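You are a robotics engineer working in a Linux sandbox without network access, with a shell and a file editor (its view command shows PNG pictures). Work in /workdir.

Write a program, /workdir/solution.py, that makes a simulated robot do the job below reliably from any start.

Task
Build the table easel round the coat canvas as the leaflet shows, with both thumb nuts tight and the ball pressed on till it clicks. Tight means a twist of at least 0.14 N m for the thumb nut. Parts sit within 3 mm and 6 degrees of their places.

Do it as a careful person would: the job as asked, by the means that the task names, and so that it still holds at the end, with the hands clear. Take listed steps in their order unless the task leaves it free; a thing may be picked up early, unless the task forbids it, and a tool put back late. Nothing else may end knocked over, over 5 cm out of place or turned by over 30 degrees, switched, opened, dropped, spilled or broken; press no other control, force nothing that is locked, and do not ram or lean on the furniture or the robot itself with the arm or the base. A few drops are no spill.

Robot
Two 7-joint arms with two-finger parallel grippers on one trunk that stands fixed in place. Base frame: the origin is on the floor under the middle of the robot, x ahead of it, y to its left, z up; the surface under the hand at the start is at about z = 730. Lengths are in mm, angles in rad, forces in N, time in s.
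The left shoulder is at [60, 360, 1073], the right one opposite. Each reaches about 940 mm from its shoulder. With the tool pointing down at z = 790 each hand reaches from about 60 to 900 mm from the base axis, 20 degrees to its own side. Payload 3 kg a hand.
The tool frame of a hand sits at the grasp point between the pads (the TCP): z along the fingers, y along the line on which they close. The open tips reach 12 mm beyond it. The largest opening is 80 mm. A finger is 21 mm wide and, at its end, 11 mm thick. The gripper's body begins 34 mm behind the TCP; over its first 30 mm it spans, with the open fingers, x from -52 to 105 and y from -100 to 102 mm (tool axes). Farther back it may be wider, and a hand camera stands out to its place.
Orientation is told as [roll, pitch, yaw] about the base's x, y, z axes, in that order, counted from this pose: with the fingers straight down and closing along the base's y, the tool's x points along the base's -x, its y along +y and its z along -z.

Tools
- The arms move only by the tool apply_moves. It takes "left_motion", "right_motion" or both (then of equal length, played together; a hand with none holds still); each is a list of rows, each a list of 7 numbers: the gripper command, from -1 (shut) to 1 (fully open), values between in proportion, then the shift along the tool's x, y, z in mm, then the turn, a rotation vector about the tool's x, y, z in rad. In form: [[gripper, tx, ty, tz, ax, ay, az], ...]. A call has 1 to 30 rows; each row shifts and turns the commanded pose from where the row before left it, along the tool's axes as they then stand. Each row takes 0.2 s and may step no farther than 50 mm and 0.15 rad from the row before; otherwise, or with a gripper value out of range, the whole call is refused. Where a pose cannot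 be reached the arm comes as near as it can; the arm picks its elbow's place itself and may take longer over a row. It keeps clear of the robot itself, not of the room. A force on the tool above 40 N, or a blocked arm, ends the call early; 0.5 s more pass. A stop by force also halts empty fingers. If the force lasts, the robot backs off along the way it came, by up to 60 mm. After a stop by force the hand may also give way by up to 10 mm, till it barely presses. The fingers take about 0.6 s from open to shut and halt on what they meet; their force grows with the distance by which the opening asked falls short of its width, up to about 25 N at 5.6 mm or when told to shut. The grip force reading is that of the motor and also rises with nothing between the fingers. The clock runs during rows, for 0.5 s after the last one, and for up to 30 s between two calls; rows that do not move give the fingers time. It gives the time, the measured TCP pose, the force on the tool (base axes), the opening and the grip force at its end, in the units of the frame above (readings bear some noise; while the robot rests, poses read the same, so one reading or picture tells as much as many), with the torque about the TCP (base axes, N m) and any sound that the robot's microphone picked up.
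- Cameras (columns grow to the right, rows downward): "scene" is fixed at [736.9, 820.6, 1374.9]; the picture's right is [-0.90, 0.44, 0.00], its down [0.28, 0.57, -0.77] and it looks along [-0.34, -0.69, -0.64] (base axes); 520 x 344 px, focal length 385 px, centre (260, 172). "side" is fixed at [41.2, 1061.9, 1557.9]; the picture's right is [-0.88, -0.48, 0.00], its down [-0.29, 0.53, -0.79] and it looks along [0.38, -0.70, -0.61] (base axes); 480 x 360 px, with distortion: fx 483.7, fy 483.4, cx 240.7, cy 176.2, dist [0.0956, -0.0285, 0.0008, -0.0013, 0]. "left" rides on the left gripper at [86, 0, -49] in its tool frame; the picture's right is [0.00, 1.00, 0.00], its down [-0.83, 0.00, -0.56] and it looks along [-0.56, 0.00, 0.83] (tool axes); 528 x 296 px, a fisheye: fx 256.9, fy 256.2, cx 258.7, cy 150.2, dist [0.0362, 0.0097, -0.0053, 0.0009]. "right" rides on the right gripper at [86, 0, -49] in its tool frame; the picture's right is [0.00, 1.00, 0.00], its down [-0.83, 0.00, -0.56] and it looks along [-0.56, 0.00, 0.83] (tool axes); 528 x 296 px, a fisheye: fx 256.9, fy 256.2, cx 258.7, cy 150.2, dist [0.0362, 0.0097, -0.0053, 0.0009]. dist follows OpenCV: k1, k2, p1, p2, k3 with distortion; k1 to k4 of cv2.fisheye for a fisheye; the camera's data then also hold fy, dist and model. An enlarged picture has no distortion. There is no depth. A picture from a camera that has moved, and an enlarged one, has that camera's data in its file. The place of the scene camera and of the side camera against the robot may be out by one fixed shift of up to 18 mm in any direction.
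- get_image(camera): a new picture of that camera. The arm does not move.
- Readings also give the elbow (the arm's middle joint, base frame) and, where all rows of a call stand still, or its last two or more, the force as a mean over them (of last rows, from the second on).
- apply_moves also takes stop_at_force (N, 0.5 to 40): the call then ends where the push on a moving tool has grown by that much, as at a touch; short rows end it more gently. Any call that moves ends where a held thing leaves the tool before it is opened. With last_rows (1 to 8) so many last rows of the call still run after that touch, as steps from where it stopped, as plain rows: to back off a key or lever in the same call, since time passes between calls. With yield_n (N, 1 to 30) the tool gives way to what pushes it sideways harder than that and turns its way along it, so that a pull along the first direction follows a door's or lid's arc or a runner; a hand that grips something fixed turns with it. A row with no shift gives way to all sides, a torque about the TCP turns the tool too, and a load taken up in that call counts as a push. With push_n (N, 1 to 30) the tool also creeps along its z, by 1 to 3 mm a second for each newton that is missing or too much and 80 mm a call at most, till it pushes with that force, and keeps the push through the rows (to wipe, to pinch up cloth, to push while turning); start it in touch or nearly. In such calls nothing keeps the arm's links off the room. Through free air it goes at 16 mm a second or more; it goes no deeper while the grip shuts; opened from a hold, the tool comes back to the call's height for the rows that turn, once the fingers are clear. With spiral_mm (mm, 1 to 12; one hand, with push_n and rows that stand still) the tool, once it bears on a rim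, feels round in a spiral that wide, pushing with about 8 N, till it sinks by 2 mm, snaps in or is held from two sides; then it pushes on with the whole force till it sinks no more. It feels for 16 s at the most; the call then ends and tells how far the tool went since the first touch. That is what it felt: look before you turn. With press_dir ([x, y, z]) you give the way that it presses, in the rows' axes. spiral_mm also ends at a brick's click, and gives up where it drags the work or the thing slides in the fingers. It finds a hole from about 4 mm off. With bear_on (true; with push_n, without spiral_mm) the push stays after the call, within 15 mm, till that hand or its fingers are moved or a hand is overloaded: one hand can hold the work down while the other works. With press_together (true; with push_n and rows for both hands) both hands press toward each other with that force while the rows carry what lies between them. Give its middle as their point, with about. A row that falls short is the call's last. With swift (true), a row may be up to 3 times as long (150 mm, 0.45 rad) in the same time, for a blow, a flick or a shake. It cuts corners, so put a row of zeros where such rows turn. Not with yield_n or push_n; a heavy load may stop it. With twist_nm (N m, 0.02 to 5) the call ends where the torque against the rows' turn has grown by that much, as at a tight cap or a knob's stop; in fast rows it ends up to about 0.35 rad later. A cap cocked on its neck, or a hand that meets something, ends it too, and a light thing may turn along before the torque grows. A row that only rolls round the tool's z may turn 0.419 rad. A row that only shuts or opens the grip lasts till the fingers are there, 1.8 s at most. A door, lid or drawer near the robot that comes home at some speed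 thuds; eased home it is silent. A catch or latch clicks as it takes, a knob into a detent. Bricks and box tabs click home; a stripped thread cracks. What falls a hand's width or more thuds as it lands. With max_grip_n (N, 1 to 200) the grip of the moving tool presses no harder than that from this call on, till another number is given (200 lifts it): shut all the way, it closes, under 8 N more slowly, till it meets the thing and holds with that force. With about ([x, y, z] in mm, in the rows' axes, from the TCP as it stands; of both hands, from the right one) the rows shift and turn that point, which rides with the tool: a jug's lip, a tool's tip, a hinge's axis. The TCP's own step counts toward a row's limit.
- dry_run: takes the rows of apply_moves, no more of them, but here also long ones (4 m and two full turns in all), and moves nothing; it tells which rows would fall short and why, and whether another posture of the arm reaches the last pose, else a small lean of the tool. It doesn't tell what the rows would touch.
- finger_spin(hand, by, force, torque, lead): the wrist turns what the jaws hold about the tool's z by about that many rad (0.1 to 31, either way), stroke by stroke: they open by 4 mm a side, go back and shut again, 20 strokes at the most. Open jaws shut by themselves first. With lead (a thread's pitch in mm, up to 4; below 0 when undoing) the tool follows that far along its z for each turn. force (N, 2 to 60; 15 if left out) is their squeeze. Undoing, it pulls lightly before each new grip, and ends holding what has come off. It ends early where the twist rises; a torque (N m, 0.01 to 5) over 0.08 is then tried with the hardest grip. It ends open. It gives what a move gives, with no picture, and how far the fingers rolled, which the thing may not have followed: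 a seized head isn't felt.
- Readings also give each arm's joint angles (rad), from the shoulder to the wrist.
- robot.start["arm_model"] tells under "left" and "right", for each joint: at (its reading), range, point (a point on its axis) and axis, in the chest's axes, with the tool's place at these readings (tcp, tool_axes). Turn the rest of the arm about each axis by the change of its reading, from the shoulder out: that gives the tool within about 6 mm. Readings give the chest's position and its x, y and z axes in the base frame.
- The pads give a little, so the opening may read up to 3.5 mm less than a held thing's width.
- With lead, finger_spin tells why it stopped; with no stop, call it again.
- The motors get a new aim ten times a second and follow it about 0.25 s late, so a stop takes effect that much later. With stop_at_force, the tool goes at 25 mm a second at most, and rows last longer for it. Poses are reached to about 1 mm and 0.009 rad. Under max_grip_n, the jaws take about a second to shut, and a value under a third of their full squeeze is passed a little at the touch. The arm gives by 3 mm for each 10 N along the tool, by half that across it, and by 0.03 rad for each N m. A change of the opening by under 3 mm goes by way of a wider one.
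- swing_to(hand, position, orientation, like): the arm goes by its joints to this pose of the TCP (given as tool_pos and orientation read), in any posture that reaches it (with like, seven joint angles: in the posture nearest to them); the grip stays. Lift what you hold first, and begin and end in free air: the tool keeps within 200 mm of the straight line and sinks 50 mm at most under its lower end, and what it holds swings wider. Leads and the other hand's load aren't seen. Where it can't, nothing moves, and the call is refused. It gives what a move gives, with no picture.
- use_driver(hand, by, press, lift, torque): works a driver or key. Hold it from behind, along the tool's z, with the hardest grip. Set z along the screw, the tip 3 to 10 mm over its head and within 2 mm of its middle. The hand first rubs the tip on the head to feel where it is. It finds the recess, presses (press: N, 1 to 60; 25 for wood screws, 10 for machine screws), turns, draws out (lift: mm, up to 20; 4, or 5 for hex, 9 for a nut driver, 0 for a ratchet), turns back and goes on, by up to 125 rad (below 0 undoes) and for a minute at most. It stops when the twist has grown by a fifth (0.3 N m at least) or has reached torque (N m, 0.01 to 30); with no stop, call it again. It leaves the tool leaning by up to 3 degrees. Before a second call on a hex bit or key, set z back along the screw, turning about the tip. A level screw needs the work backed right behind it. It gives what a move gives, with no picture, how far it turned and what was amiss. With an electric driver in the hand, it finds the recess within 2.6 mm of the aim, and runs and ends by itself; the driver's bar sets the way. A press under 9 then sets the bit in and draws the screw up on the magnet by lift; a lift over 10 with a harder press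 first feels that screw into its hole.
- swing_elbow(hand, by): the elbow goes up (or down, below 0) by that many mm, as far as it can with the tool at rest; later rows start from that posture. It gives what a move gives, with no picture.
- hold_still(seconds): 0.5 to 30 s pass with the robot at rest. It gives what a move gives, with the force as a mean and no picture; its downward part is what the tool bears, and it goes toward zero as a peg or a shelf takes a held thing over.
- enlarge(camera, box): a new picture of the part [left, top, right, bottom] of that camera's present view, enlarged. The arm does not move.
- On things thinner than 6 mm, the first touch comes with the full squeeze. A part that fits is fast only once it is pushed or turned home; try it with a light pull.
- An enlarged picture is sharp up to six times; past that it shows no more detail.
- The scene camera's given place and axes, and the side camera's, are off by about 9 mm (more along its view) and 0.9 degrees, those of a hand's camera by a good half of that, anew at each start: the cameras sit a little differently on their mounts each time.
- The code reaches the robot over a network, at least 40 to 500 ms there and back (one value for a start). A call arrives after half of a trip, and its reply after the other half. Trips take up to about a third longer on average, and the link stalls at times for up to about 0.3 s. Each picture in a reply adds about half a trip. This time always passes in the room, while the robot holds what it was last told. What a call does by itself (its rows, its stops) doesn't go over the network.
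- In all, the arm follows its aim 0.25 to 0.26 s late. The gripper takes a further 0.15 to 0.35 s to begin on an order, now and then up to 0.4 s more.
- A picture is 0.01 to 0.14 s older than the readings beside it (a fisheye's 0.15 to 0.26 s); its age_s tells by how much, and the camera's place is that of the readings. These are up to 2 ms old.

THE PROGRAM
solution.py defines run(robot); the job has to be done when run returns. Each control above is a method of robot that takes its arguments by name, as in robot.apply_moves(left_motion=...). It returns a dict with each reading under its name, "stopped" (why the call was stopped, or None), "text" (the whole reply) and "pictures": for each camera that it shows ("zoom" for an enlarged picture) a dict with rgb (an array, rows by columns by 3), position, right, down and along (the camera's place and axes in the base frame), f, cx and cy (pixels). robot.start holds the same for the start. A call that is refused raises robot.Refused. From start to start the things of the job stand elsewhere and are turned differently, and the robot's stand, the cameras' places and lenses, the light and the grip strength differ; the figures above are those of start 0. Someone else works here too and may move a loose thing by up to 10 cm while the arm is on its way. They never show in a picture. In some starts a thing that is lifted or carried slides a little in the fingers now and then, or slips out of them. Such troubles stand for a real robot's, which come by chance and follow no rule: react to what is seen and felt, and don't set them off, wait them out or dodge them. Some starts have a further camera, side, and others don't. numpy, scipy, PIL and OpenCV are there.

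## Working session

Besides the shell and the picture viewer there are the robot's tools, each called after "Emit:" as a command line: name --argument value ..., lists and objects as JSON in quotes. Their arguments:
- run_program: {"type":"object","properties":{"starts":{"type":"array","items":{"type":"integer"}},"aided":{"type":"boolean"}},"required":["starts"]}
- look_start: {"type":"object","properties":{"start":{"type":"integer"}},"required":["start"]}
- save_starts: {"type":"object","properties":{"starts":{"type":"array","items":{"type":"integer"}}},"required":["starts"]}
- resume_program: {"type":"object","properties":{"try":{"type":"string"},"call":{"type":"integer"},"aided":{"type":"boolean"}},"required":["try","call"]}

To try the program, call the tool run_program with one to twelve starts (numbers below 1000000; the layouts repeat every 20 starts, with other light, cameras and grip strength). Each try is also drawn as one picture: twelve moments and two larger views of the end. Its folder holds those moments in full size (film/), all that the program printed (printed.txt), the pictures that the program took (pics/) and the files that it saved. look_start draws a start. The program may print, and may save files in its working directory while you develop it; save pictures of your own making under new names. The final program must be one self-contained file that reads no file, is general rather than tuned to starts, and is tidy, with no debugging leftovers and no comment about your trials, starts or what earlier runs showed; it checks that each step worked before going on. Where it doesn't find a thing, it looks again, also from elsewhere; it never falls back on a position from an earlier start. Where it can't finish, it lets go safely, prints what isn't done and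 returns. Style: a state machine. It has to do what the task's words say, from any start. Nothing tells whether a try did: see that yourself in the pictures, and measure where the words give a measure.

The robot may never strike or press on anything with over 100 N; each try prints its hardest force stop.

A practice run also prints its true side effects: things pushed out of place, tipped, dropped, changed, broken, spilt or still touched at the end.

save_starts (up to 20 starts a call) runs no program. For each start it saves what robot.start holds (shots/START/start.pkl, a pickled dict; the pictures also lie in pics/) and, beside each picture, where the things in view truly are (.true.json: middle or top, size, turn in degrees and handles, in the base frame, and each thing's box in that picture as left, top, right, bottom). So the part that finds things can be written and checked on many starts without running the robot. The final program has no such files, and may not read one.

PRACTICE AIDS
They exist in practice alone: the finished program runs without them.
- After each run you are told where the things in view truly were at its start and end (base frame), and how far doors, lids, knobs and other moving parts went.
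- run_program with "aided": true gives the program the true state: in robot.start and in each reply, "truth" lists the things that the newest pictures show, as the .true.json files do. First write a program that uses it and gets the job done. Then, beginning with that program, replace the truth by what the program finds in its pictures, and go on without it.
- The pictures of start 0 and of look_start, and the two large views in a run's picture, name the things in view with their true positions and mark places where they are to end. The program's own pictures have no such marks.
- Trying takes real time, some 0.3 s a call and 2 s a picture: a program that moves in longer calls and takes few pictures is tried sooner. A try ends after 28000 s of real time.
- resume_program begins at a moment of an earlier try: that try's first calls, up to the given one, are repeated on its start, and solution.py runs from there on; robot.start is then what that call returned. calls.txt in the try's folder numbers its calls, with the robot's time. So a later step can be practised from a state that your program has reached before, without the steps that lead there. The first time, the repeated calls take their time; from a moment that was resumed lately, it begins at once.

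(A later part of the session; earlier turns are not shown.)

```bash
cd /workdir; cat src/h_grips.py src/i_steps.py src/k_builder.py; cat dev/harness.py; cat dev/x_meet.py
```

```text
# ---------------------------------------------------------------------------
# Choosing how to hold a part
# ---------------------------------------------------------------------------

Grip = namedtuple('Grip', 'pose width cost')           # pose: the tool's, in the part's axes

# The line on which the fingers may close, the part's width there, and points between the pads.
GRIP_SITES = {
    'upright': [(axis, 14, [(0, 0, z) for z in (85, 110, 50)]) for axis in (X, Y)],
    'mast': [(axis, width, [(0, 0, z) for z in (52, 72, 25)]) for axis, width in ((X, 10), (Y, 18))],
    'ledge': [(X, 51, [(-12.5, y, 9) for y in (12.5, -12.5, 45, -45)]),
              (Z, 16.7, [(-22, y, 8.3) for y in (25, -25)]), (Z, 12, [(2, y, 6) for y in (25, -25)])],
    'rail': [(X, 26, [(0, y, 9) for y in (0, 35, -35)]), (Z, 18, [(0, y, 9) for y in (25, -25)])],
    'clamp': [(Y, 44, [(-13, 0, 8)]), (X, 48, [(-13, 0, 8)]), (Z, 16, [(-19, y, 8) for y in (10, -10)])],
    'canvas': [(X, 16, [(0, y, 138) for y in (25, -25, 34, -34)])],
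    'drawer': [(Y, 56, [(x, 0, 12) for x in (40, 60, 95)]), (Z, 22, [(40, y, 11) for y in (26, -26)])],
    'peg': [(Y, 12.7, [(0, 0, z) for z in (31, 25)])],
    'nut': [(Y, 23.4, [(0, 0, 9)])],
    'ball': [(Y, 23.8, [(0, 0, 11.8)])],
    'pot': [(Y, 34.4, [(0, 0, 20)])],
    'brush': [(X, 10, [(0, -7, 0)])]}
STROKE = 60.0              # how far the open hand comes straight up to a part


def symmetries(kind):
    """The turns that leave a part looking and fitting the same."""
    count = 24 if kind in ROUND else 2 if kind in ('upright', 'mast', 'rail') else 1
    return np.array([turn(2 * np.pi * i / count * ROUND.get(kind, Z)) for i in range(count)])


@functools.lru_cache(maxsize=None)
def grips(kind):
    """All ways to hold a part in which the hand touches it with the pads alone."""
    shape, found = SHAPES[kind], []
    cloud = shape.cloud[::1 + len(shape.cloud) // 1200]
    for closing, width, points in GRIP_SITES[kind]:
        boxes = hand_boxes(round(width + 6))
        straight = X if closing is Z else -Z
        flips = (1,) if len(symmetries(kind)) > 1 and closing is not Z else (1, -1)
        for point, depth, tilt, flip in itertools.product(points, (11, 7.5, 5), range(-180, 180, 10), flips):
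            approach = rot(tilt * DEG * closing) @ straight
            square = approach if kind == 'ball' else rot(round(tilt / 90) * np.pi / 2 * closing) @ straight
            slant = np.linalg.norm(np.cross(approach, square))
            corner = FINGER_TIP * (approach @ square) + FINGER_HALF * slant
            pose = tool_frame(point + (depth - corner) * square, approach, flip * closing)
            inside = apply(inv(pose), cloud)
            if all(box_distance(inside + out * Z, *boxes).min() > 1.5 for out in (0, 20)):
                lever = np.linalg.norm(point - shape.centre)
                found.append(Grip(pose, width, 0.012 * lever + 0.025 * (11 - depth) ** 2 + 0.3 * slant))
    return found


class Berth:
    """How well each of some grips suits one arm, at a place where a part is taken or left.

    way lists the part's poses from that place outward; spares are the gaps
    that the open fingers may leave round the part, the widest first.
    """

    def __init__(self, world, arm, part, way, choices, spares):
        self.space = Space(world, arm, but=[part], alone=True, around=(way[0][:3, 3], 480))
        self.way, self.choices, self.spares = np.array(way), choices, spares
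        self.holds = symmetries(part.kind) @ np.array([grip.pose for grip in choices])[:, None]
        tools = way[0] @ self.holds
        widths = np.array([[grip.width] for grip in choices])
        usable = tools[..., 2, 2] < 0.3
        for width in np.unique(widths):
            these = usable & (widths == width)
            usable[these] = self.space.height(tools[these], width + spares[-1]) > 1.2
        self.strains, self.postures = np.full(usable.shape, np.inf), np.zeros((*usable.shape, 2, 7))
        if usable.any():
            near, strains = arm.chain.solve(tools[usable])
            far, more = arm.chain.solve(way[-1] @ self.holds[usable], near)
            self.strains[usable], self.postures[usable] = np.maximum(strains, more), np.stack([near, far], 1)
        self.hopes = self.strains.min(1)

    def rate(self, i, j, limit):
        """The cost of cramped room for grip i with the part's turn j, and how wide to open the fingers."""
        space, width = self.space, self.choices[i].width
        carried = self.way @ self.holds[i, j]
        stroke = [carried[0] @ frame(-out * Z) for out in (0, 14, 34, STROKE)]
        least = max(1.2, 8 - 5 * np.sqrt(limit))

        def room(poses, opening):
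            free = min(8, space.height(poses[0], opening) + 3)
            for pose in poses:
                if free > least:
                    free = min(free, space.hand(pose, opening, 8))
            return free

        best, closed = (np.inf, None), room(carried, width)
        for spare in self.spares if closed > least else ():
            free = min(closed, room(stroke, width + spare))
            cost = ((8 - free) / 5) ** 2 + 0.05 * (self.spares[0] - spare)
            if free > least and cost < best[0]:
                best = cost, min(width + spare, 80)
            if free == closed:
                break
        return best if best[1] and min(map(space.links, self.postures[i, j])) > 10 else (np.inf, None)

    def best(self, i, limit=np.inf):
        """Cost, tool pose and opening for grip i; the cost is inf if it would exceed the limit."""
        best = np.inf, None, None
        for j in np.argsort(self.strains[i]):
            strain = self.strains[i, j]
            if not strain + 0.1 < limit:
                break
            cost, opening = self.rate(i, j, limit - strain)
            if strain + cost < limit:
                limit = strain + cost
                best = limit, self.way[0] @ self.holds[i, j], opening
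        return best


def take_berth(world, arm, part, choices):
    return Berth(world, arm, part, [shifted(part.pose, lift * Z) for lift in (0, 15, 35, 60)], choices, (16, 11, 7))


def leave_berth(world, arm, part, way, choices):
    return Berth(world, arm, part, way, choices, (10, 6))


Pick = namedtuple('Pick', 'cost arm grip tool opening')


def plan_pick(world, arms, part, way, choices):
    """The best way for one hand to take a part and put it in its place, or None."""
    best, limit = None, np.inf
    for arm in arms:
        take = take_berth(world, arm, part, choices)
        usable = np.flatnonzero(np.isfinite(take.hopes))
        if not len(usable):
            continue
        leave = leave_berth(world, arm, part, way, [choices[i] for i in usable])
        own = np.array([choices[i].cost for i in usable])
        for k in np.argsort(own + take.hopes[usable] + leave.hopes):
            cost, tool, opening = take.best(usable[k], limit - own[k] - leave.hopes[k]) if leave.hopes[k] < limit else (np.inf, 0, 0)
            if cost < np.inf:
                cost += own[k] + leave.best(k, limit - own[k] - cost)[0]
            if cost < limit:
                best, limit = Pick(cost, arm, choices[usable[k]], tool, opening), cost - 0.05
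    return best
# ---------------------------------------------------------------------------
# The leaflet's steps
# ---------------------------------------------------------------------------

SOCKET_DEPTH, MAST_DEPTH = 20.0, 13.0
LEDGE_LEVEL = PEG_HOLE + 6.35
RAIL_TOP = SHOULDER + 18
HOVER = 16.0               # how far from its hole a part waits while it is lined up


def on_easel(x, y, z, R=None):
    """A pose in the box's axes; x, y and z count along the leaning easel, from between the uprights' feet."""
    return SOCKETS @ frame((x, y, z - SOCKET_DEPTH), R)


# place: the part's pose in the box's axes; on: the earlier steps' parts that it fits to;
# way: its offsets from that place, in its own axes, from where it enters outward.
Step = namedtuple('Step', 'name kind place on way')
SIDE_Y = {'right': -POST_Y, 'left': POST_Y}
UPRIGHTS = ['right upright', 'left upright']
STEPS = [
    *[Step(f'{side} upright', 'upright', on_easel(0, y, 0), ['box'], [SOCKET_DEPTH * Z]) for side, y in SIDE_Y.items()],
    *[Step(f'{side} peg', 'peg', on_easel(PEG_PIN - 7, y, PEG_HOLE, swing(Z, -X)), [f'{side} upright'], [PEG_PIN * Z])
      for side, y in SIDE_Y.items()],
    Step('ledge', 'ledge', on_easel(0, 0, LEDGE_LEVEL), UPRIGHTS, [(SHOULDER - LEDGE_LEVEL) * Z, (166 - LEDGE_LEVEL) * Z]),
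    Step('head rail', 'rail', on_easel(0, 0, SHOULDER), UPRIGHTS, [28 * Z]),
    *[Step(f'{side} thumb nut', 'nut', on_easel(0, y, RAIL_TOP), ['head rail'], [10 * Z]) for side, y in SIDE_Y.items()],
    Step('mast', 'mast', on_easel(0, 0, RAIL_TOP - MAST_DEPTH), ['head rail'], [MAST_DEPTH * Z]),
    Step('canvas', 'canvas', on_easel(-22.5, 0, LEDGE_LEVEL + 12), ['ledge'], [5 * Z, 11 * Z, 11 * Z - 8 * X]),
    Step('clamp', 'clamp', on_easel(0, 0, LEDGE_LEVEL + 162), ['mast'], [28 * Z, 38 * Z]),
    Step('ball', 'ball', on_easel(0, 0, RAIL_TOP - MAST_DEPTH + 88), ['mast'], [10 * Z]),
    Step('drawer', 'drawer', frame((-77.5, 0, SLOT_Z[0] + 0.5)), ['box'], [-118.5 * X]),
    Step('pot', 'pot', frame((*RING, DECK)), ['box'], [6 * Z]),
    Step('brush', 'brush', frame((CLIP_X, 24.4, DECK + 14)), ['box'], [7 * Z])]
TIPS = {'drawer': 118.5 * X}                           # the end that goes in first, if not the origin
# How far short of its place the hand may let a part go.
LET_GO = {'peg': 5.0, 'ledge': 6.0, 'drawer': 62.0, 'brush': 2.0}


def way_in(step, place):
    """A part's poses from where the hand lets it go out to where it waits."""
    stops = [LET_GO.get(step.kind, 0) * unit(step.way[0]), *step.way]
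    stops.append(stops[-1] + HOVER * unit(stops[-1] - stops[-2]))
    offsets = [stops[0]]
    for a, b in zip(stops, stops[1:]):
        offsets += list(np.linspace(a, b, int(np.linalg.norm(b - a) / 18) + 2)[1:])
    return [place @ frame(offset) for offset in offsets]


def grips_for(kind):
    """The grips with which a part can be built in: a nut has to be held along its thread."""
    return [grip for grip in grips(kind) if kind != 'nut' or grip.pose[2, 2] < -0.999]


PLACES = {'box': np.eye(4), **{step.name: step.place for step in STEPS}}
# ---------------------------------------------------------------------------
# The state machine
# ---------------------------------------------------------------------------

State = enum.Enum('State', 'SURVEY NEXT_STEP FIND PICK CARRY ALIGN INSERT RELEASE VERIFY RECOVER DONE GIVE_UP')


class Builder:
    """Builds the easel step by step. Each state is a method that gives the next state."""

    def __init__(self, robot):
        self.rig, self.world = Rig(robot), World()
        self.scout = Scout(self.rig, self.world)
        self.state = State.SURVEY
        self.built = {}                    # step name: its part
        self.failures = Counter()
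        self.index = self.part = self.views = self.plan = self.arm = self.place = None

    @property
    def step(self):
        return STEPS[self.index]

    def run(self):
        while self.state not in (State.DONE, State.GIVE_UP):
            checkpoint(self)  # dev
            try:
                self.state = getattr(self, self.state.name.lower())()
            except Trouble as trouble:
                print(f'{self.state.name}: {trouble}')
                self.state = State.RECOVER

    def survey(self):
        self.scout.survey()
        self.built['box'] = self.scout.box
        return State.NEXT_STEP

    def next_step(self):
        self.index = next((i for i, step in enumerate(STEPS) if step.name not in self.built), None)
        return State.DONE if self.index is None else State.FIND

    def find(self):
        self.place = self.built['box'].pose @ self.step.place
        self.part, self.views = self.scout.find(self.step.kind, self.place[:3, 3])
        self.plan = plan_pick(self.world, self.rig.arms, self.part, way_in(self.step, self.place),
                              grips_for(self.step.kind))
        if not self.plan:
            raise Trouble('no grip')
        note('plan', self.plan.arm.side, self.plan.cost, 'grip', p6(self.plan.grip.pose), 'tool', p6(self.plan.tool), self.plan.opening)  # dev
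        return State.PICK

    def pick(self):
        plan, part = self.plan, self.part
        arm = self.arm = self.scout.take_turn(plan.arm)
        arm.set_opening(plan.opening)
        travel(self.world, arm, plan.tool @ frame(-STROKE * Z))
        view = arm.picture(part.centre, 2 * part.shape.radius + 30)
        others = self.scout.known(part)
        pose = fit(part.shape, part.pose, [*self.views, view], (2, 1.5, 1, 0.7), (2, 2, 2, 0.03, 0.03, 0.03), others)
        share, count = agreement(part.shape, pose, [view], others, 1.0)
        note('last look', p6(inv(part.pose) @ pose), share, count)  # dev
        snap('pick', [*self.views, view], [(part.shape, pose)], others)  # dev
        if count > 15 and share < 0.45:
            return State.FIND
        tool = pose @ inv(part.pose) @ plan.tool
        part.pose = tool @ inv(plan.grip.pose)
        if arm.feel(tool @ frame(-12 * Z), 5) or arm.feel(tool, 5, pace=2.5):
            raise Trouble('the fingers met something')
        arm.set_opening(0)
        note('closed', arm.opening, p6(inv(tool) @ arm.pose), arm.force)  # dev
        if abs(arm.opening + 1.5 - plan.grip.width) > 3.5:
            raise Trouble('missed')
        slid = apply(inv(tool), arm.pose[:3, 3]) * (1, 0, 1)
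        arm.held, arm.grasp = part, plan.grip.pose @ frame(slid)
        arm.move(shifted(arm.aim, 15 * Z), shifted(arm.aim, 60 * Z), pace=12)
        return State.CARRY

    def carry(self):
        arm, part = self.arm, self.part
        way = way_in(self.step, self.place)
        berth = leave_berth(self.world, arm, part, way, [Grip(arm.grasp, self.plan.grip.width, 0)])
        cost, tool, self.opening = berth.best(0)
        if np.isinf(cost):
            raise Trouble('no way in')
        arm.grasp = inv(way[0]) @ tool
        travel(self.world, arm, way[-1] @ arm.grasp)
        return State.ALIGN

    def watch(self, points, but, views):
        """Add pictures of some points from two sides, taken by the free hand clear of the working one."""
        arm, watcher = self.arm, self.rig.other(self.arm)
        way, hand = way_in(self.step, self.place), hand_shape(round(self.opening))
        more = [(hand, pose @ arm.grasp) for pose in way[::2]] + [(hand, way[0] @ arm.grasp @ frame(-STROKE * Z))]
        middle = points.mean(0)
        size = 2 * np.linalg.norm(points - middle, axis=1).max() + 60
        taken = []

        def dislike(directions):
            return 0.5 * np.abs(directions[:, 2] - 0.5) + sum(
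                5 * np.maximum(np.abs(directions @ unit(view.eye - middle)) - 0.55, 0) for view in taken)

        for _ in range(2):
            if go_and_see(self.world, watcher, points, max(170, size), dislike, but, more, (54, 41, 29, 17)):
                taken.append(watcher.picture(middle, size))
        return [arm.picture(middle, size), *taken]

    def align(self):
        arm, part, step = self.arm, self.part, self.step
        supports = [self.built[name] for name in step.on]
        entry = apply(self.place @ frame(step.way[-1]), part.shape.vertices)
        views = self.watch(np.vstack([outline_points(part), entry]), [part, *supports], [])
        play = certainty((4, 0.2, 4, 0.003, 0.1, 0.003) if part.kind != 'ball' else (4, 0.2, 4, 0.1, 0.1, 0.1), part, arm.pose)
        slides = [np.eye(4), *[frame(d * axis) for d in (-6, 6) for axis in (X, Z)], turn(0.13 * Y), turn(-0.13 * Y)]
        starts = [arm.pose @ slide @ inv(arm.grasp) for slide in slides]
        part.pose, share = best_fit(part.shape, starts, views, self.scout.known(part), play)
        note('in hand', p6(inv(arm.pose) @ part.pose @ arm.grasp), share)  # dev
        before = [support.pose for support in supports]
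        things = {support: certainty((2, 2, 2, *[0.002 if support.kind == 'box' else 0.02] * 3)) for support in supports}
        compare({part: play, **things}, views, [t for t in self.world.things if t.kind not in ('mat', 'room')])
        note('joint', p6(inv(arm.pose) @ part.pose @ arm.grasp), [p6(inv(b) @ t.pose) for b, t in zip(before, supports)])  # dev
        arm.grasp = inv(part.pose) @ arm.pose
        places = [support.pose @ inv(PLACES[name]) @ step.place for name, support in zip(step.on, supports)]
        snap('align', views, [(t.shape, t.pose) for t in (part, *supports)], self.scout.known())  # dev
        self.place = between(places[0], places[-1], 0.5)
        for support, pose in zip(supports, before):
            if support.kind == 'box':
                support.pose = pose
        return State.INSERT

    def steer(self, offset):
        """The command that takes the held part's leading end to an offset from its place, without a turn."""
        arm, tip = self.arm, TIPS.get(self.part.kind, np.zeros(3))
        lever = arm.pose[:3, :3] @ apply(inv(arm.grasp), tip)
        return frame(apply(self.place, tip + offset) - lever, arm.aim[:3, :3])

    def shortfall(self):
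        """How far the part still is from its place, along its way in."""
        tip = TIPS.get(self.part.kind, np.zeros(3))
        return (apply(inv(self.place) @ self.part.pose, tip) - tip) @ unit(self.step.way[0])

    def insert(self):
        arm, step = self.arm, self.step
        axis = unit(step.way[0])
        arm.move(self.place @ frame(step.way[-1] + 8 * unit(step.way[-1] - [0 * Z, *step.way][-2])) @ arm.grasp, pace=5)
        for stop in [step.way[-1] + 2 * axis, *step.way[-2::-1], (LET_GO.get(step.kind, 0) or -5) * axis]:
            stopped = arm.feel(self.steer(stop), 12, pace=2)
            note('insert', stop, stopped, p6(inv(self.place) @ self.part.pose), self.place[:3, :3].T @ arm.force)  # dev
            if stopped:
                break
        return State.RELEASE

    def release(self):
        arm = self.arm
        arm.held = None
        arm.set_opening(self.opening)
        note('released', arm.force, arm.opening)  # dev
        arm.move(arm.aim @ frame(-STROKE * Z), pace=8)
        return State.VERIFY

    def verify(self):
        part = self.part
        views = [arm.picture(part.centre, 2 * part.shape.radius + 50) for arm in self.rig.arms]
        others = self.scout.known(part)
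        starts = [part.pose] + [self.place @ frame(s * self.step.way[0]) for s in (0, 0.3, 0.6, 0.9)]
        part.pose, share = best_fit(part.shape, starts, views, others, (3, 3, 3, 0.03, 0.03, 0.02))
        note('verify', p6(inv(self.built['box'].pose @ self.step.place) @ part.pose), share)  # dev
        snap('verify', views, [(part.shape, part.pose)], others)  # dev
        part.built_in, self.built[self.step.name] = True, part
        return State.NEXT_STEP

    def recover(self):
        return State.GIVE_UP


def run(robot):
    cv2.setNumThreads(1)
    Builder(robot).run()
import pickle,json,os,sys,time,types,traceback,glob
np.set_printoptions(precision=2,suppress=True,linewidth=200)
_D=types.SimpleNamespace(n=0,clock=0.0,log=None,stop=None,t0=time.time(),last=None)
def p6(T): return np.r_[T[:3,3],np.degrees(rotvec(T))].round(2)
def note(*a):
    a=[tuple(round(float(y),2) for y in x) if isinstance(x,tuple) and all(isinstance(y,(int,float,np.number)) for y in x) else round(float(x),2) if isinstance(x,(float,np.floating)) else x for x in a]
    with open('log.txt','a') as f: print(f'[{_D.n} {_D.clock:.0f}s]',*a,file=f)
def snap(tag,views,things,others=()):
    ims=[]
    for view in views:
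        im=view.rgb[:,:,::-1].copy()
        for sh,T in things:
            for q in visible_edges(sh,T,view,[o for o in others if o[1] is not T])[1]: cv2.circle(im,tuple(int(round(v*16)) for v in q),14,(0,0,255),-1,cv2.LINE_AA,4)
        ims.append(cv2.resize(im[::-1,::-1],(528,528)))
    if ims:
        os.makedirs('snap',exist_ok=True); cv2.imwrite(f'snap/{_D.n:04d}_{tag}.jpg',np.hstack(ims),[1,92])
        for v in views: v._cache={}
        _dump((views,[(next(k for k,s in SHAPES.items() if s is sh),T) for sh,T in things if any(s is sh for s in SHAPES.values())]),f'snap/{_D.n:04d}_{tag}.pkl')
class _Spy:
    def __init__(s,robot): s._r=robot; s.Refused=robot.Refused; s.start=robot.start
    def __getattr__(s,name):
        f=getattr(s._r,name)
        def call(**k):
            _D.n+=1
            try: r=f(**k)
            except s.Refused as e: note('REFUSED',name,e); raise
            _D.clock=r.get('clock',_D.clock); _D.last=r
            with open('replies.txt','a') as o:
                print(_D.n,name,{a:(f'{len(b)} rows' if a.endswith('motion') else b) for a,b in k.items()},' | '.join(l for l in r.get('text','').split('\n') if not any(w in l for w in('joint angles','elbow','chest'))),file=o)
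            return r
        return call
class _P(pickle.Pickler):
    def persistent_id(s,o):
        if isinstance(o,_Spy): return ('robot',)
        if isinstance(o,State): return ('state',o.name)
        if isinstance(o,type) and globals().get(o.__name__) is o and o.__module__==State.__module__: return ('class',o.__name__)
        if isinstance(o,Shape):
            for k,v in SHAPES.items():
                if v is o: return ('shape',k)
            if len(o.solids)==8: return ('fingers',int(round(2*(np.abs(o.solids[0][:,1]).max()-12))))
            if len(o.solids)==len(hand_boxes(10)[0]): return ('hand',int(round(2*np.abs(o.solids[0][:,1]).min())))
        return None
def _dump(o,fn):
    with open(fn,'wb') as f: _P(f).dump(o)
def _load(fn,robot=None):
    class U(pickle.Unpickler):
        def persistent_load(s,p):
            return robot if p[0]=='robot' else State[p[1]] if p[0]=='state' else globals()[p[1]] if p[0]=='class' else SHAPES[p[1]] if p[0]=='shape' else finger_shape(p[1]) if p[0]=='fingers' else hand_shape(p[1])
    return U(open(fn,'rb')).load()
class _Stop(Exception): pass
def checkpoint(b):
    os.makedirs('ck',exist_ok=True); name=b.step.name.replace(' ','_') if b.index is not None else '-'
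    for v in b.views or (): v._cache={}
    st=b.rig.start; b.rig.start=None; _dump(b,f'ck/{_D.n:04d}_{name}_{b.state.name}.pkl'); b.rig.start=st
    note('==',name,b.state.name,f'cpu {time.process_time():.0f} real {time.time()-_D.t0:.0f}')
    if _D.stop and re.search(_D.stop,f'{name} {b.state.name}') and _D.n>_D.n0: raise _Stop()
import re
def run(robot):
    cv2.setNumThreads(1)
    cfg=json.load(open('/workdir/dev/cfg.json')); _D.stop=cfg.get('stop'); spy=_Spy(robot); _D.n0=0
    try:
        if robot.start.get('clock',1)>0.5:
            start=re.search(r'start(\d+)',os.getcwd()).group(1); fn=cfg['resume'][start]
            b=_load(fn,spy); _D.n=_D.n0=int(os.path.basename(fn).split('_')[0]); note('resumed',fn)
            if cfg.get('state'): b.state=State[cfg['state']]
        else: b=Builder(spy)
        if cfg.get('script'): exec(open(cfg['script']).read(),{**globals(),'b':b})
        else: b.run(); checkpoint(b)
    except _Stop: print('stopped as asked')
    except Exception: note(traceback.format_exc()); print(traceback.format_exc()[-600:])
L,R=b.rig.arms; w=b.world
def apart(rel,oa,ob):
    (ma,ha),(mb,hb)=hand_boxes(oa),hand_boxes(ob); Rm=rel[:3,:3]
    ax=np.vstack([np.eye(3),Rm.T,unit(np.cross(np.eye(3)[:,None],Rm.T[None]).reshape(-1,3))])
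    return (np.abs((ma@ax.T)[:,None]-apply(rel,mb)@ax.T)-(ha@np.abs(ax).T)[:,None]-hb@np.abs(ax@Rm).T).max(2).min()
L.set_opening(24); R.set_opening(34)
best=None
for a in range(0,360,15):
  for sgn in (1,-1):
    TL=tool_frame((480,0,1050),-Y,rot(a*DEG*Y)@X); TR=TL@turn(np.pi*X)@turn(sgn*np.pi/2*Z)
    s=L.chain.solve(TL)[1][0]+R.chain.solve(TR)[1][0]
    if best is None or s<best[0]: best=s,TL,TR
s,TL,TR=best; note(s,p6(TL),p6(TR))
park(w,R); travel(w,L,TL); travel(w,R,TR@frame(-90*Z))
for out in (60,40,30,20,10,0,-6):
    T=TR@frame(-out*Z)
    t=b.rig.robot.dry_run(right_motion=R.rows([T]))['text']
    st=R.feel(T,4); note(out,'model',apart(inv(TL)@T,24,34),t[:150],st,p6(inv(T)@R.pose))
R.set_opening(24); note(R.opening,R.force); L.set_opening(34); note(L.opening)
st=L.feel(TL@frame(-60*Z),4); note(st,p6(inv(TL)@L.pose))
```

View /workdir/view/leaf.png

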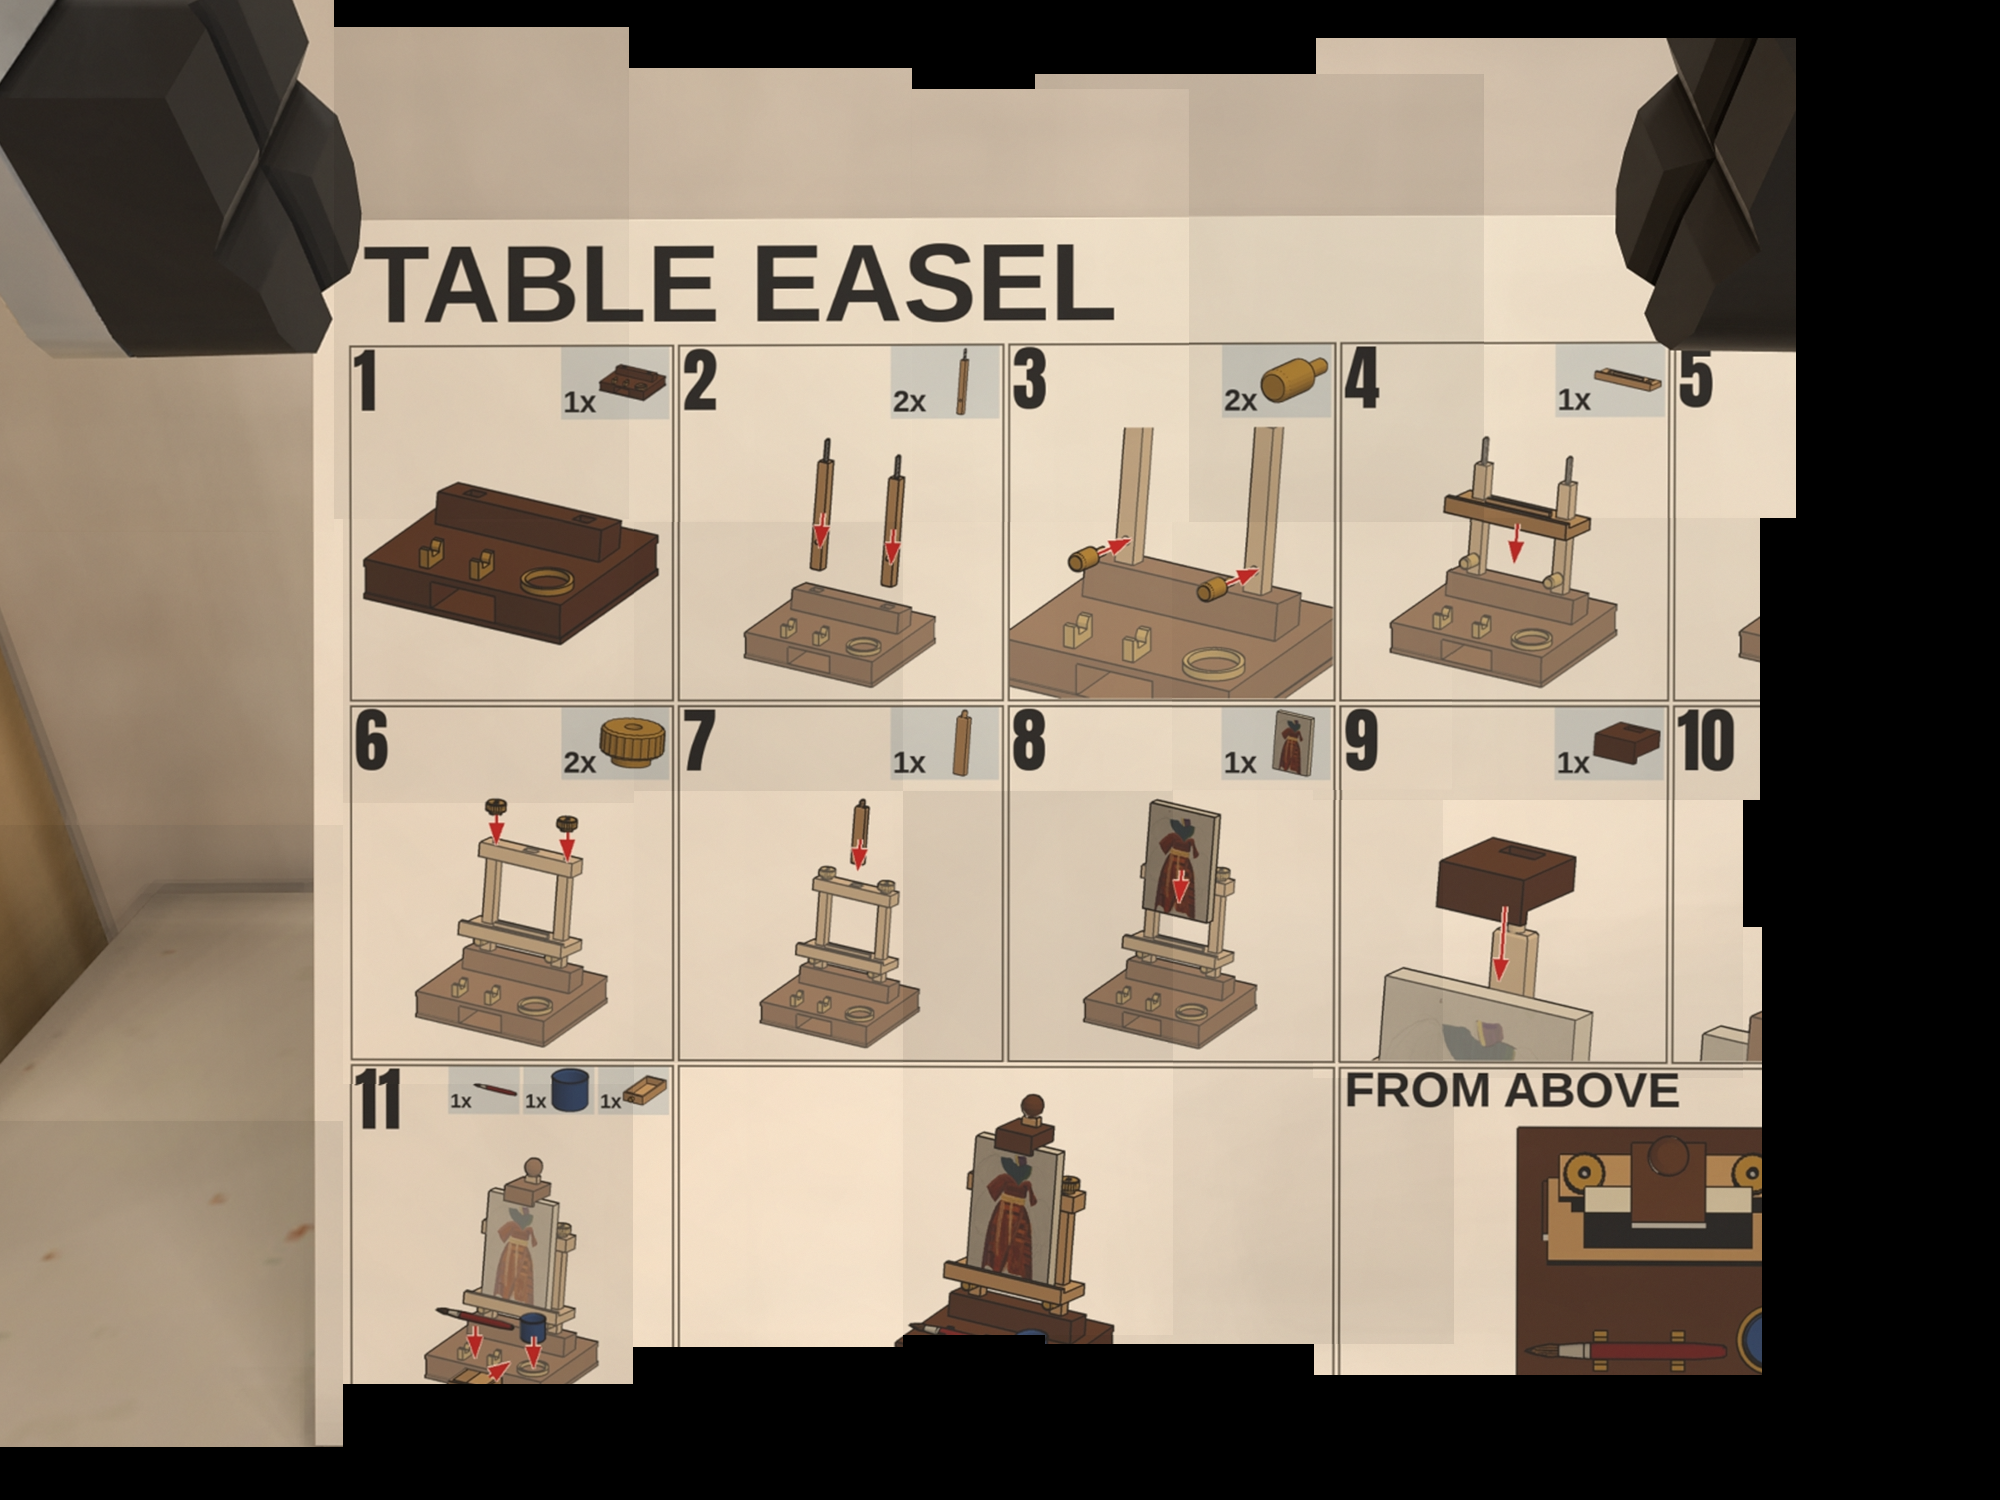

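```bash
cd /workdir; cat src/f_search.py; cat dev/t_plan.py; ls runs | tail -30 | tr '\n' ' '; cat runs/016_start0/log.txt | tail -30
```

```text
# ---------------------------------------------------------------------------
# Finding things: by colour and outline first, then by their edges
# ---------------------------------------------------------------------------

MATERIAL = {'box': 'walnut', 'upright': 'beech', 'ledge': 'beech', 'rail': 'beech', 'mast': 'beech',
            'drawer': 'beech', 'clamp': 'walnut', 'ball': 'walnut', 'peg': 'brass', 'nut': 'brass',
            'pot': 'blue', 'brush': 'red'}
# Hue range (degrees in the plane of log red/green and log green/blue) and least saturation.
HUES = {'beech': (28, 78, 0.09), 'walnut': (2, 52, 0.10), 'brass': (60, 135, 0.17), 'blue': (195, 275, 0.13),
        'red': (-25, 60, 0.15)}
MAT_TINT = np.array([-0.30, 0.03, -0.78])      # the mat against the table: two hues and brightness
# The directions, in its own axes, that may point up when a part lies about.
RESTS = {'box': [Z], 'upright': [Y], 'ledge': [Z, -Z, X, -X], 'rail': [Z, -Z, X], 'mast': [X, Y],
         'drawer': [Z, -Z, Y, -Y], 'clamp': [Z - 0.14 * X, 0.15 * X - Z, X, -X, Y, -Y],
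         'ball': [Z, -Z, X, X + Z, X - Z], 'peg': [Z, -Z, X], 'nut': [Z, -Z, X, X + Z],
         'pot': [Z, -Z, X, 2 * Z + X], 'brush': [Z]}
ROUND = {'peg': Z, 'nut': Z, 'ball': Z, 'pot': Z, 'brush': Y}


def ramp(values, low, high):
    return np.clip((values - low) / (high - low), 0, 1)


def tints(view):
    log = np.log(cv2.GaussianBlur(view.rgb.astype(np.float32), (0, 0), 0.8) + 6)
    return np.dstack([log[..., 0] - log[..., 1], log[..., 1] - log[..., 2], log.mean(2)])


def pixel_grid(view, step=1):
    return np.dstack(np.meshgrid(*[np.arange(0, n, step) for n in view.size])).astype(float)


def paint(view, mask, shape, pose, corner=(0, 0)):
    """Mark a shape's outline in a mask whose first pixel is the view's pixel `corner`."""
    for vertices in shape.solids:
        world = apply(pose, vertices)
        if ((world - view.eye) @ view.pose[:3, 2] > 2).any():
            pixels = np.clip(view.project(world) - corner, -2e4, 2e4)
            cv2.fillConvexPoly(mask, cv2.convexHull(np.round(8 * pixels).astype(np.int32)), 1, shift=3)
    return mask


class Colours:
    """How much each pixel of a view looks like each material, where it may show a loose part."""

    def __init__(self, world, view, known):
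        self.view = view
        ground = view.at_height(pixel_grid(view, 4), world.mat.pose[2, 3] - MAT_THICKNESS)
        table = world.on_table(ground) & ((ground - view.eye) @ view.pose[:3, 2] > 0)
        self.free = cv2.resize(table.astype(np.uint8), tuple(view.size), interpolation=cv2.INTER_NEAREST)
        for shape, pose in (*view.screens, *known):
            self.set_aside(shape, pose)
        tint = tints(view)
        on_mat = world.floor(ground) > ground[..., 2] + 1
        whites = (tint[::4, ::4] - on_mat[..., None] * MAT_TINT)[self.free[::4, ::4] > 0]
        white = np.median(whites, 0) if len(whites) > 50 else np.array([0.15, 0.12, 5.1])
        for width in (0.15, 0.08, 0.05, 0.05):
            weight = np.exp(-0.5 * (((whites - white) / (width, width, 0.5)) ** 2).sum(1))
            white = (weight @ whites + 1e-3 * white) / (weight.sum() + 1e-3)
        tint -= white
        self.hue, self.depth = np.arctan2(tint[..., 1], tint[..., 0]) / DEG, np.hypot(tint[..., 0], tint[..., 1])
        self.light = tint[..., 2].copy()
        self.maps = {}

    def set_aside(self, shape, pose):
        taken = paint(self.view, np.zeros_like(self.free), shape, pose)
        self.free &= 1 - cv2.dilate(taken, np.ones((5, 5), np.uint8))

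    def like(self, material):
        if material not in self.maps:
            low, high, least = HUES[material]
            off = np.abs((self.hue - (low + high) / 2 + 180) % 360 - 180) - (high - low) / 2
            likely = ramp(off, 6, -6) * ramp(self.depth, 0.6 * least, 1.4 * least)
            if material == 'walnut':
                likely *= ramp(self.light, 0.0, -0.25)
            self.maps[material] = likely.astype(np.float32)
        return self.maps[material]

    def cover(self, kind, pose):
        """Area and colour share (mm^2) within a part's outline, and in a band round it."""
        view, shape = self.view, SHAPES[kind]
        scale = view.scale(apply(pose, shape.centre))
        band, pixels = int(max(3, 4 * scale)), view.project(apply(pose, shape.vertices))
        low = np.clip(pixels.min(0) - band - 2, 0, view.size).astype(int)
        high = np.clip(pixels.max(0) + band + 3, 0, view.size).astype(int)
        if (high <= low).any():
            return np.zeros(4)
        window = np.s_[low[1]:high[1], low[0]:high[0]]
        free, likely = self.free[window] > 0, self.like(MATERIAL[kind])[window]
        if kind in ('drawer', 'box'):
            likely = np.maximum(likely, self.like('brass')[window])
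        outside = 1 - paint(view, np.zeros(free.shape, np.uint8), shape, pose, low)
        away = cv2.distanceTransform(outside, cv2.DIST_L2, 3)
        inside, round_it = free & (away == 0), free & (away > 1.1) & (away <= band + 1)
        return np.array([inside.sum(), likely[inside].sum(), round_it.sum(), likely[round_it].sum()]) / scale ** 2


def colour_match(kind, pose, colours):
    """Near 1 where the part's colour fills its outline and ends there."""
    area, filled, band, spilt = sum(c.cover(kind, pose) for c in colours)
    return filled / (area + 30) - spilt / (band + 30)


def plan_view(colours, material, points):
    """How much the material shows at a sheet of points, over all views."""
    total, weights = 0, 0.05
    for c in colours:
        pixels = c.view.project_sheet(points)
        steep = unit(c.view.eye - points[::4, ::4])[..., 2].astype(np.float32)
        weight = sample(c.free, pixels) * c.view.contains(pixels) * cv2.resize(steep ** 4, points.shape[1::-1])
        total, weights = total + weight * sample(c.like(material), pixels), weights + weight
    return (total / weights).astype(np.float32)


def grid_step(kind):
    return 4.0 if SHAPES[kind].radius > 45 else 2.5


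@functools.lru_cache(maxsize=None)
def footprints(kind):
    """For each way a part can lie: its pose over its middle, that middle's height, and a template."""
    shape, step, found = SHAPES[kind], grid_step(kind), []
    middle = shape.cloud.mean(0)
    half = int((shape.radius + 14) / step)
    lifts = (0, 8) if kind in ('upright', 'mast', 'brush') else (0,)      # these may lie on rests
    for rest, (up, lift) in enumerate(itertools.product(RESTS[kind], lifts)):
        upright = kind in ROUND and abs(unit(up) @ ROUND[kind]) > 0.99
        for yaw in np.linspace(0, 2 * np.pi, 1 if upright else 36 if shape.radius > 45 else 12, endpoint=False):
            pose = frame(R=rot(yaw * Z) @ swing(up, Z)) @ frame(-middle)
            mask = np.zeros((2 * half + 1,) * 2, np.uint8)
            for vertices in shape.solids:
                corners = np.round(8 * (apply(pose, vertices)[:, 1::-1] / step + half)).astype(np.int32)
                cv2.fillConvexPoly(mask, cv2.convexHull(corners), 1, shift=3)
            band = cv2.dilate(mask, np.ones((3, 3), np.uint8), iterations=int(8 / step)) - mask
            template = (mask / mask.sum() - band / band.sum()).astype(np.float32)
            found.append((rest, pose, lift - apply(pose, shape.vertices)[:, 2].min(), template))
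    return found


def guesses(world, kind, colours, middle, half, places):
    """Likely poses of a part within a rectangle, in lists that share one place."""
    axes = [np.arange(m - h, m + h, grid_step(kind)) for m, h in zip(middle, half)]
    ground = np.dstack([*np.meshgrid(*axes, indexing='ij'), np.zeros((len(axes[0]), len(axes[1])))])
    ground[..., 2] = cv2.dilate(world.floor(ground), np.ones((5, 5), np.uint8))
    sheets, peaks = {}, []
    for rest, pose, height, template in footprints(kind):
        lift = 4 * round(height / 4)
        if lift not in sheets:
            sheets[lift] = plan_view(colours, MATERIAL[kind], ground + lift * Z)
        scores = cv2.filter2D(sheets[lift], -1, template, borderType=cv2.BORDER_CONSTANT)
        for _ in range(places):
            i, j = np.unravel_index(scores.argmax(), scores.shape)
            peaks.append((scores[i, j], rest, shifted(pose, ground[i, j] + height * Z)))
            scores[max(i - 7, 0):i + 8, max(j - 7, 0):j + 8] = -1
    found, shape = [], SHAPES[kind]
    for score, rest, pose in sorted(peaks, key=lambda peak: -peak[0]):
        here = apply(pose, shape.centre)
        place = next((p for p in found if np.linalg.norm((p[0] - here)[:2]) < max(18, 0.4 * shape.radius)), None)
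        if not place and len(found) < places and score > 0.25:
            found.append((here, score, [(rest, pose)]))
        elif place and score > 0.65 * place[1]:
            alike = [other for r, other in place[2] if r == rest]
            if len(alike) < 4 and all(gap(other, pose)[1] > 1.0 for other in alike):
                place[2].append((rest, pose))
    return [[pose for _, pose in poses] for _, _, poses in found]


def best_views(views, point, count):
    """The views that show a point largest."""
    seen = [view for view in views if view.contains(view.project(point), 10) and not view.hidden(point[None])[0]]
    return sorted(seen, key=lambda view: -view.scale(point))[:count]


def lookalikes(kind, pose):
    """The pose, and others in which the part would show much the same outline."""
    shape = SHAPES[kind]
    if kind == 'ball':
        return [pose]
    middle = frame(np.median(shape.cloud, 0) if kind == 'drawer' else shape.cloud.mean(0))
    turns = [np.pi * X] if kind in ROUND else [np.pi * X, np.pi * Y, np.pi * Z]
    turns += [np.pi / 2 * Z, -np.pi / 2 * Z] * (kind in ('clamp', 'upright'))
    poses = [pose] + [pose @ middle @ turn(vector) @ inv(middle) for vector in turns]
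    length = np.eye(3)[np.ptp(shape.vertices, axis=0).argmax()]
    return poses + [pose @ frame(d * length) for d in (-6, 6) if shape.radius > 45]


def identify(world, kind, poses, colours, others):
    """Fit each guess of how a part lies; gives the best one's score and pose."""
    shape = SHAPES[kind]
    views = best_views([c.view for c in colours], apply(poses[0], shape.centre), 4)
    others = [(s, T) for s, T in others
              if any(screened(view.eye, apply(poses[0], shape.vertices), [(s, T)]).any() for view in views)]

    def rating(pose):
        share, count = agreement(shape, pose, views, others)
        points = apply(pose, shape.cloud)
        lift = (points[:, 2] - world.floor(points)).min()
        return share + colour_match(kind, pose, colours) - 0.05 * max(-lift - 2, lift - 10, 0), share * count

    def ranked(poses, reaches):
        poses = [fit(shape, pose, views, reaches, (6, 6, 5, 0.2, 0.2, 0.25), others) for pose in poses]
        scores, supports = np.array([rating(pose) for pose in poses]).T
        return [(scores[i] / 2, poses[i]) for i in np.argsort(-scores - 0.6 * supports / (supports.max() + 1))]

    poses = [pose for _, pose in ranked(poses, (6, 4, 3, 2, 1.5))]
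    poses = [pose for _, pose in ranked(lookalikes(kind, poses[0]) + poses[1:3], (3, 2, 1.5, 1))]
    return ranked(poses[:2], (1.5, 1, 0.7, 0.7))[0]


def find_parts(world, kinds, views, known, middle, half, hint=None):
    """Look for parts of the listed kinds within a rectangle; gives (kind, pose) of those found.

    known lists the solids that are accounted for; hint is a thing as it was last seen.
    Large parts are settled first.
    """
    known, found = list(known), []
    colours = [Colours(world, view, known) for view in views]
    for group in (('box',), ('drawer', 'ledge'), ('rail', 'upright'), ('mast', 'clamp', 'pot'),
                  ('brush',), ('nut', 'peg', 'ball')):
        wanted, rated = [kind for kind in kinds if kind in group], []
        for kind in set(wanted):
            places = 1 + sum(MATERIAL[other] == MATERIAL[kind] for other in wanted)
            starts = guesses(world, kind, colours, middle, half, places)
            if hint and hint.kind == kind:
                starts = [[hint.pose, *poses] for poses in starts[:1]] + starts[1:] or [[hint.pose]]
            for poses in starts:
                rated.append((*identify(world, kind, poses, colours, known), kind))
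        for score, pose, kind in sorted(rated, key=lambda entry: -entry[0]):
            if kind in wanted and score > 0.5 and colour_match(kind, pose, colours) > 0.35:
                wanted.remove(kind)
                found.append((kind, pose))
                known.append((SHAPES[kind], pose))
                for c in colours:
                    c.set_aside(SHAPES[kind], pose)
    return found


def find_mat(views):
    """The pose of the one large green rectangle on the table, or None."""
    step = 6.0
    axes = np.arange(0, 1300, step), np.arange(-900, 900, step)
    ground = np.dstack([*np.meshgrid(*axes, indexing='ij'), np.full((len(axes[0]), len(axes[1])), TABLE_HEIGHT)])
    total, weights = 0, 0.01
    for view in views:
        pixels = view.project_sheet(ground)
        free = np.zeros(view.rgb.shape[:2], np.uint8)
        for shape, pose in view.screens:
            paint(view, free, shape, pose)
        weight = view.contains(pixels) * (1.0 - sample(free, pixels))
        tint = sample(tints(view), pixels)
        tint -= np.median(tint[weight > 0], 0)
        total, weights = total + weight * ramp(tint[..., 0], -0.12, -0.24) * (tint[..., 2] < 0), weights + weight
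    green, best = (total / weights).astype(np.float32), (0.3, None)
    square = np.dstack(np.meshgrid(*[np.arange(-72, 73) * step] * 2, indexing='ij'))
    for yaw in np.arange(-88, 90, 2) * DEG:
        out = (np.abs(square @ rot(yaw * Z)[:2, :2]) - MAT_HALF).max(2)
        inner, outer = (out < 0) & (out > -25), (out > 0) & (out < 25)
        scores = cv2.filter2D(green, -1, (inner / inner.sum() - outer / outer.sum()).astype(np.float32))
        if scores.max() > best[0]:
            place = ground[np.unravel_index(scores.argmax(), scores.shape)]
            best = scores.max(), frame(place + MAT_THICKNESS * Z, rot(yaw * Z))
    return best[1]


def face_points(x, *patches):
    """Points on an upright face, for patches given as (y values, z values)."""
    return np.array([(x, y, z) for ys, zs in patches for y in ys for z in zs], float)


# The dark and the blank places of the two printed things.
PRINTS = {
    'leaflet': (apply(PAGE, face_points(0, ((-148, -120, -92), (30, 55, 78)), ((142, 160, 178), (220,)),
                                        ((22, 40, 55), (32,)), ((40,), (55, 70)), ((-80,), (147,)))),
                apply(PAGE, face_points(0, ((-170, -70), (30, 55, 78)), ((142, 160, 178), (197, 250)),
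                                        ((0, 80), (32, 70)), ((-108, -52), (147,))))),
    'canvas': (face_points(-8, ((-16, 0, 16), (25, 45, 62)), ((-9, 9), (92, 104))),
               face_points(-8, ((-43, 43), (25, 50, 75, 130)), ((-28, 28), (135,))))}


def find_print(kind, views, around, reach, others=()):
    """The pose of a printed thing that stands within reach (x, y, yaw) of a pose, and its edges' score."""
    dark, blank = PRINTS[kind]
    signs = np.r_[np.full(len(dark), -1 / len(dark)), np.full(len(blank), 1 / len(blank))]
    shifts = np.array(list(itertools.product(*[np.arange(-r, r + 1, 6.0) for r in reach[:2]], [0])))
    lights = [cv2.GaussianBlur(tints(view)[..., 2], (0, 0), 2.0) for view in views]
    rated = []
    for yaw in np.arange(-reach[2], reach[2] + 1, 3) * DEG:
        points = apply(around, shifts[:, None] + np.vstack([dark, blank]) @ rot(yaw * Z).T)
        scores = 0
        for view, light in zip(views, lights):
            pixels = view.project_sheet(points)
            seen, values = view.contains(pixels), sample(light, pixels)
            mean = (values * seen).sum(1, keepdims=True) / (seen.sum(1, keepdims=True) + 1e-6)
            scores = scores + (np.clip(values - mean, -0.4, 0.4) * seen) @ signs
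        rated.append((scores.max(), around @ frame(shifts[scores.argmax()], rot(yaw * Z))))
    shape, fitted = SHAPES[kind], []
    for _, pose in sorted(rated, key=lambda entry: -entry[0])[:3]:
        pose = fit(shape, pose, views, (8, 6, 4, 3, 2, 1.5, 1), (10, 10, 1, 0.002, 0.002, 0.1), others)
        fitted.append((agreement(shape, pose, views, others, 1.0)[0], pose))
    return max(fitted, key=lambda entry: entry[0])
exec(open('/workdir/dev/lib.py').read())
cv2.setNumThreads(1)
class FakeRobot:
    def __init__(s,st): s.start=pickle.load(open(f'/workdir/shots/{st}/start.pkl','rb'))
for s in map(int,sys.argv[1:]):
    w,cams=load_world(f'runs/009_start{s}'); rig=Rig(FakeRobot(s)); box=[t for t in w.things if t.kind=='box'][0]
    print('start',s,box.pose[:3,3])
    for st in STEPS:
        parts=[t for t in w.loose() if t.kind==st.kind]; place=box.pose@st.place
        if not parts: print('  no',st.kind); continue
        part=min(parts,key=lambda t:np.linalg.norm(t.centre-place[:3,3])); t0=time.time(); G=grips_for(st.kind); t1=time.time()
        p=plan_pick(w,rig.arms,part,way_in(st,place),G)
        if p:
            L=leave_berth(w,p.arm,part,way_in(st,place),[p.grip]).best(0)
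            print(f'  {st.name:16s} {len(G):4d} {t1-t0:.1f}+{time.time()-t1:.1f}s {p.arm.side[0]} cost {p.cost:.2f} (leave {L[0]:.2f}) at',p.grip.pose[:3,3].round(0),'pick z',p.tool[:3,2].round(1),'x',p.tool[:3,0].round(1),'place z',L[1][:3,2].round(1),'x',L[1][:3,0].round(1),p.opening-p.grip.width)
        else: print(f'  {st.name:16s} {len(G)} {time.time()-t1:.1f}s NONE',part.pose[:3,2])
        part.pose=place; part.built_in=True
002_start1 003_start1 004_start16 005_start16 006_start16 006_start3 007_start16 008_start0 008_start1 008_start2 008_start3 008_start4 008_start5 008_start6 008_start7 008_start8 008_start9 009_start10 009_start13 009_start14 009_start4 009_start7 010_start0 011_start0 012_start0 013_start0 014_start0 015_start0 016_start0 017_start0 [95 144s] in hand [-0.64 -0.39  1.86  0.03 -0.91  0.21] 0.63
[95 144s] joint [ 0.08 -0.42  0.97  0.06  0.22  0.05] [array([-0.11,  0.1 , -1.46, -0.  ,  0.06, -0.09])]
[95 144s] == right_upright INSERT cpu 9 real 72
[97 148s] insert [ 0.  0. 22.] False [ 0.68  0.18 20.57 -0.08  0.19 -0.04] [ 0.98 -0.1   0.24]
[98 152s] insert [-0. -0. -5.] True [ 0.44 -0.88  0.84 -0.06  0.19  0.02] [0.21 0.5  1.34]
[98 152s] == right_upright RELEASE cpu 10 real 85
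[99 153s] released [0.  0.1 0.2] 24.4
[100 155s] == right_upright VERIFY cpu 10 real 91
[103 156s] verify [-0.44  0.78 -1.37 -0.06  0.78  1.17] 0.84
[103 156s] == right_upright NEXT_STEP cpu 10 real 95
[103 156s] == left_upright FIND cpu 10 real 95
[112 174s] plan left 0.43 grip [  0.     4.64  85.    90.73  90.73 -52.38] tool [ 415.33  415.18  758.32 -110.24 -110.    -28.44] 30
[112 174s] == left_upright PICK cpu 13 real 116
[117 185s] last look [-0.14 -0.65  0.03 -0.24  0.08  2.12] 0.94 198
[120 191s] closed 13.3 [-0.57  0.66  0.64 -0.07  0.27  0.09] [ 0.5 -0.6  0.2]
[121 193s] == left_upright CARRY cpu 13 real 134
[122 198s] == left_upright ALIGN cpu 14 real 143
[131 211s] in hand [-0.67  0.38  0.98  0.02 -0.21 -0.28] 0.64
[131 211s] joint [-0.12  0.48  0.18  0.   -0.12 -0.18] [array([-0.65,  0.3 , -0.82, -0.07,  0.05, -0.05])]
[131 211s] == left_upright INSERT cpu 15 real 167
[133 216s] insert [ 0.  0. 22.] False [ 0.24 -0.26 21.81 -0.06  0.21  0.21] [-0.2  -0.4  -0.74]
[134 219s] insert [-0. -0. -5.] True [-0.02 -0.9   1.06 -0.04  0.18  0.14] [ 0.61 -0.5   0.69]
[134 219s] == left_upright RELEASE cpu 16 real 180
[135 221s] released [0.  0.4 0.3] 24.4
[136 223s] == left_upright VERIFY cpu 16 real 185
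[139 224s] verify [-1.25  6.49 -1.98  1.76  1.62 -1.27] 0.78
[139 224s] == left_upright NEXT_STEP cpu 16 real 190
[139 224s] == right_peg FIND cpu 16 real 190
[148 242s] == right_peg RECOVER cpu 21 real 214
[148 242s] == right_peg GIVE_UP cpu 21 real 214
```

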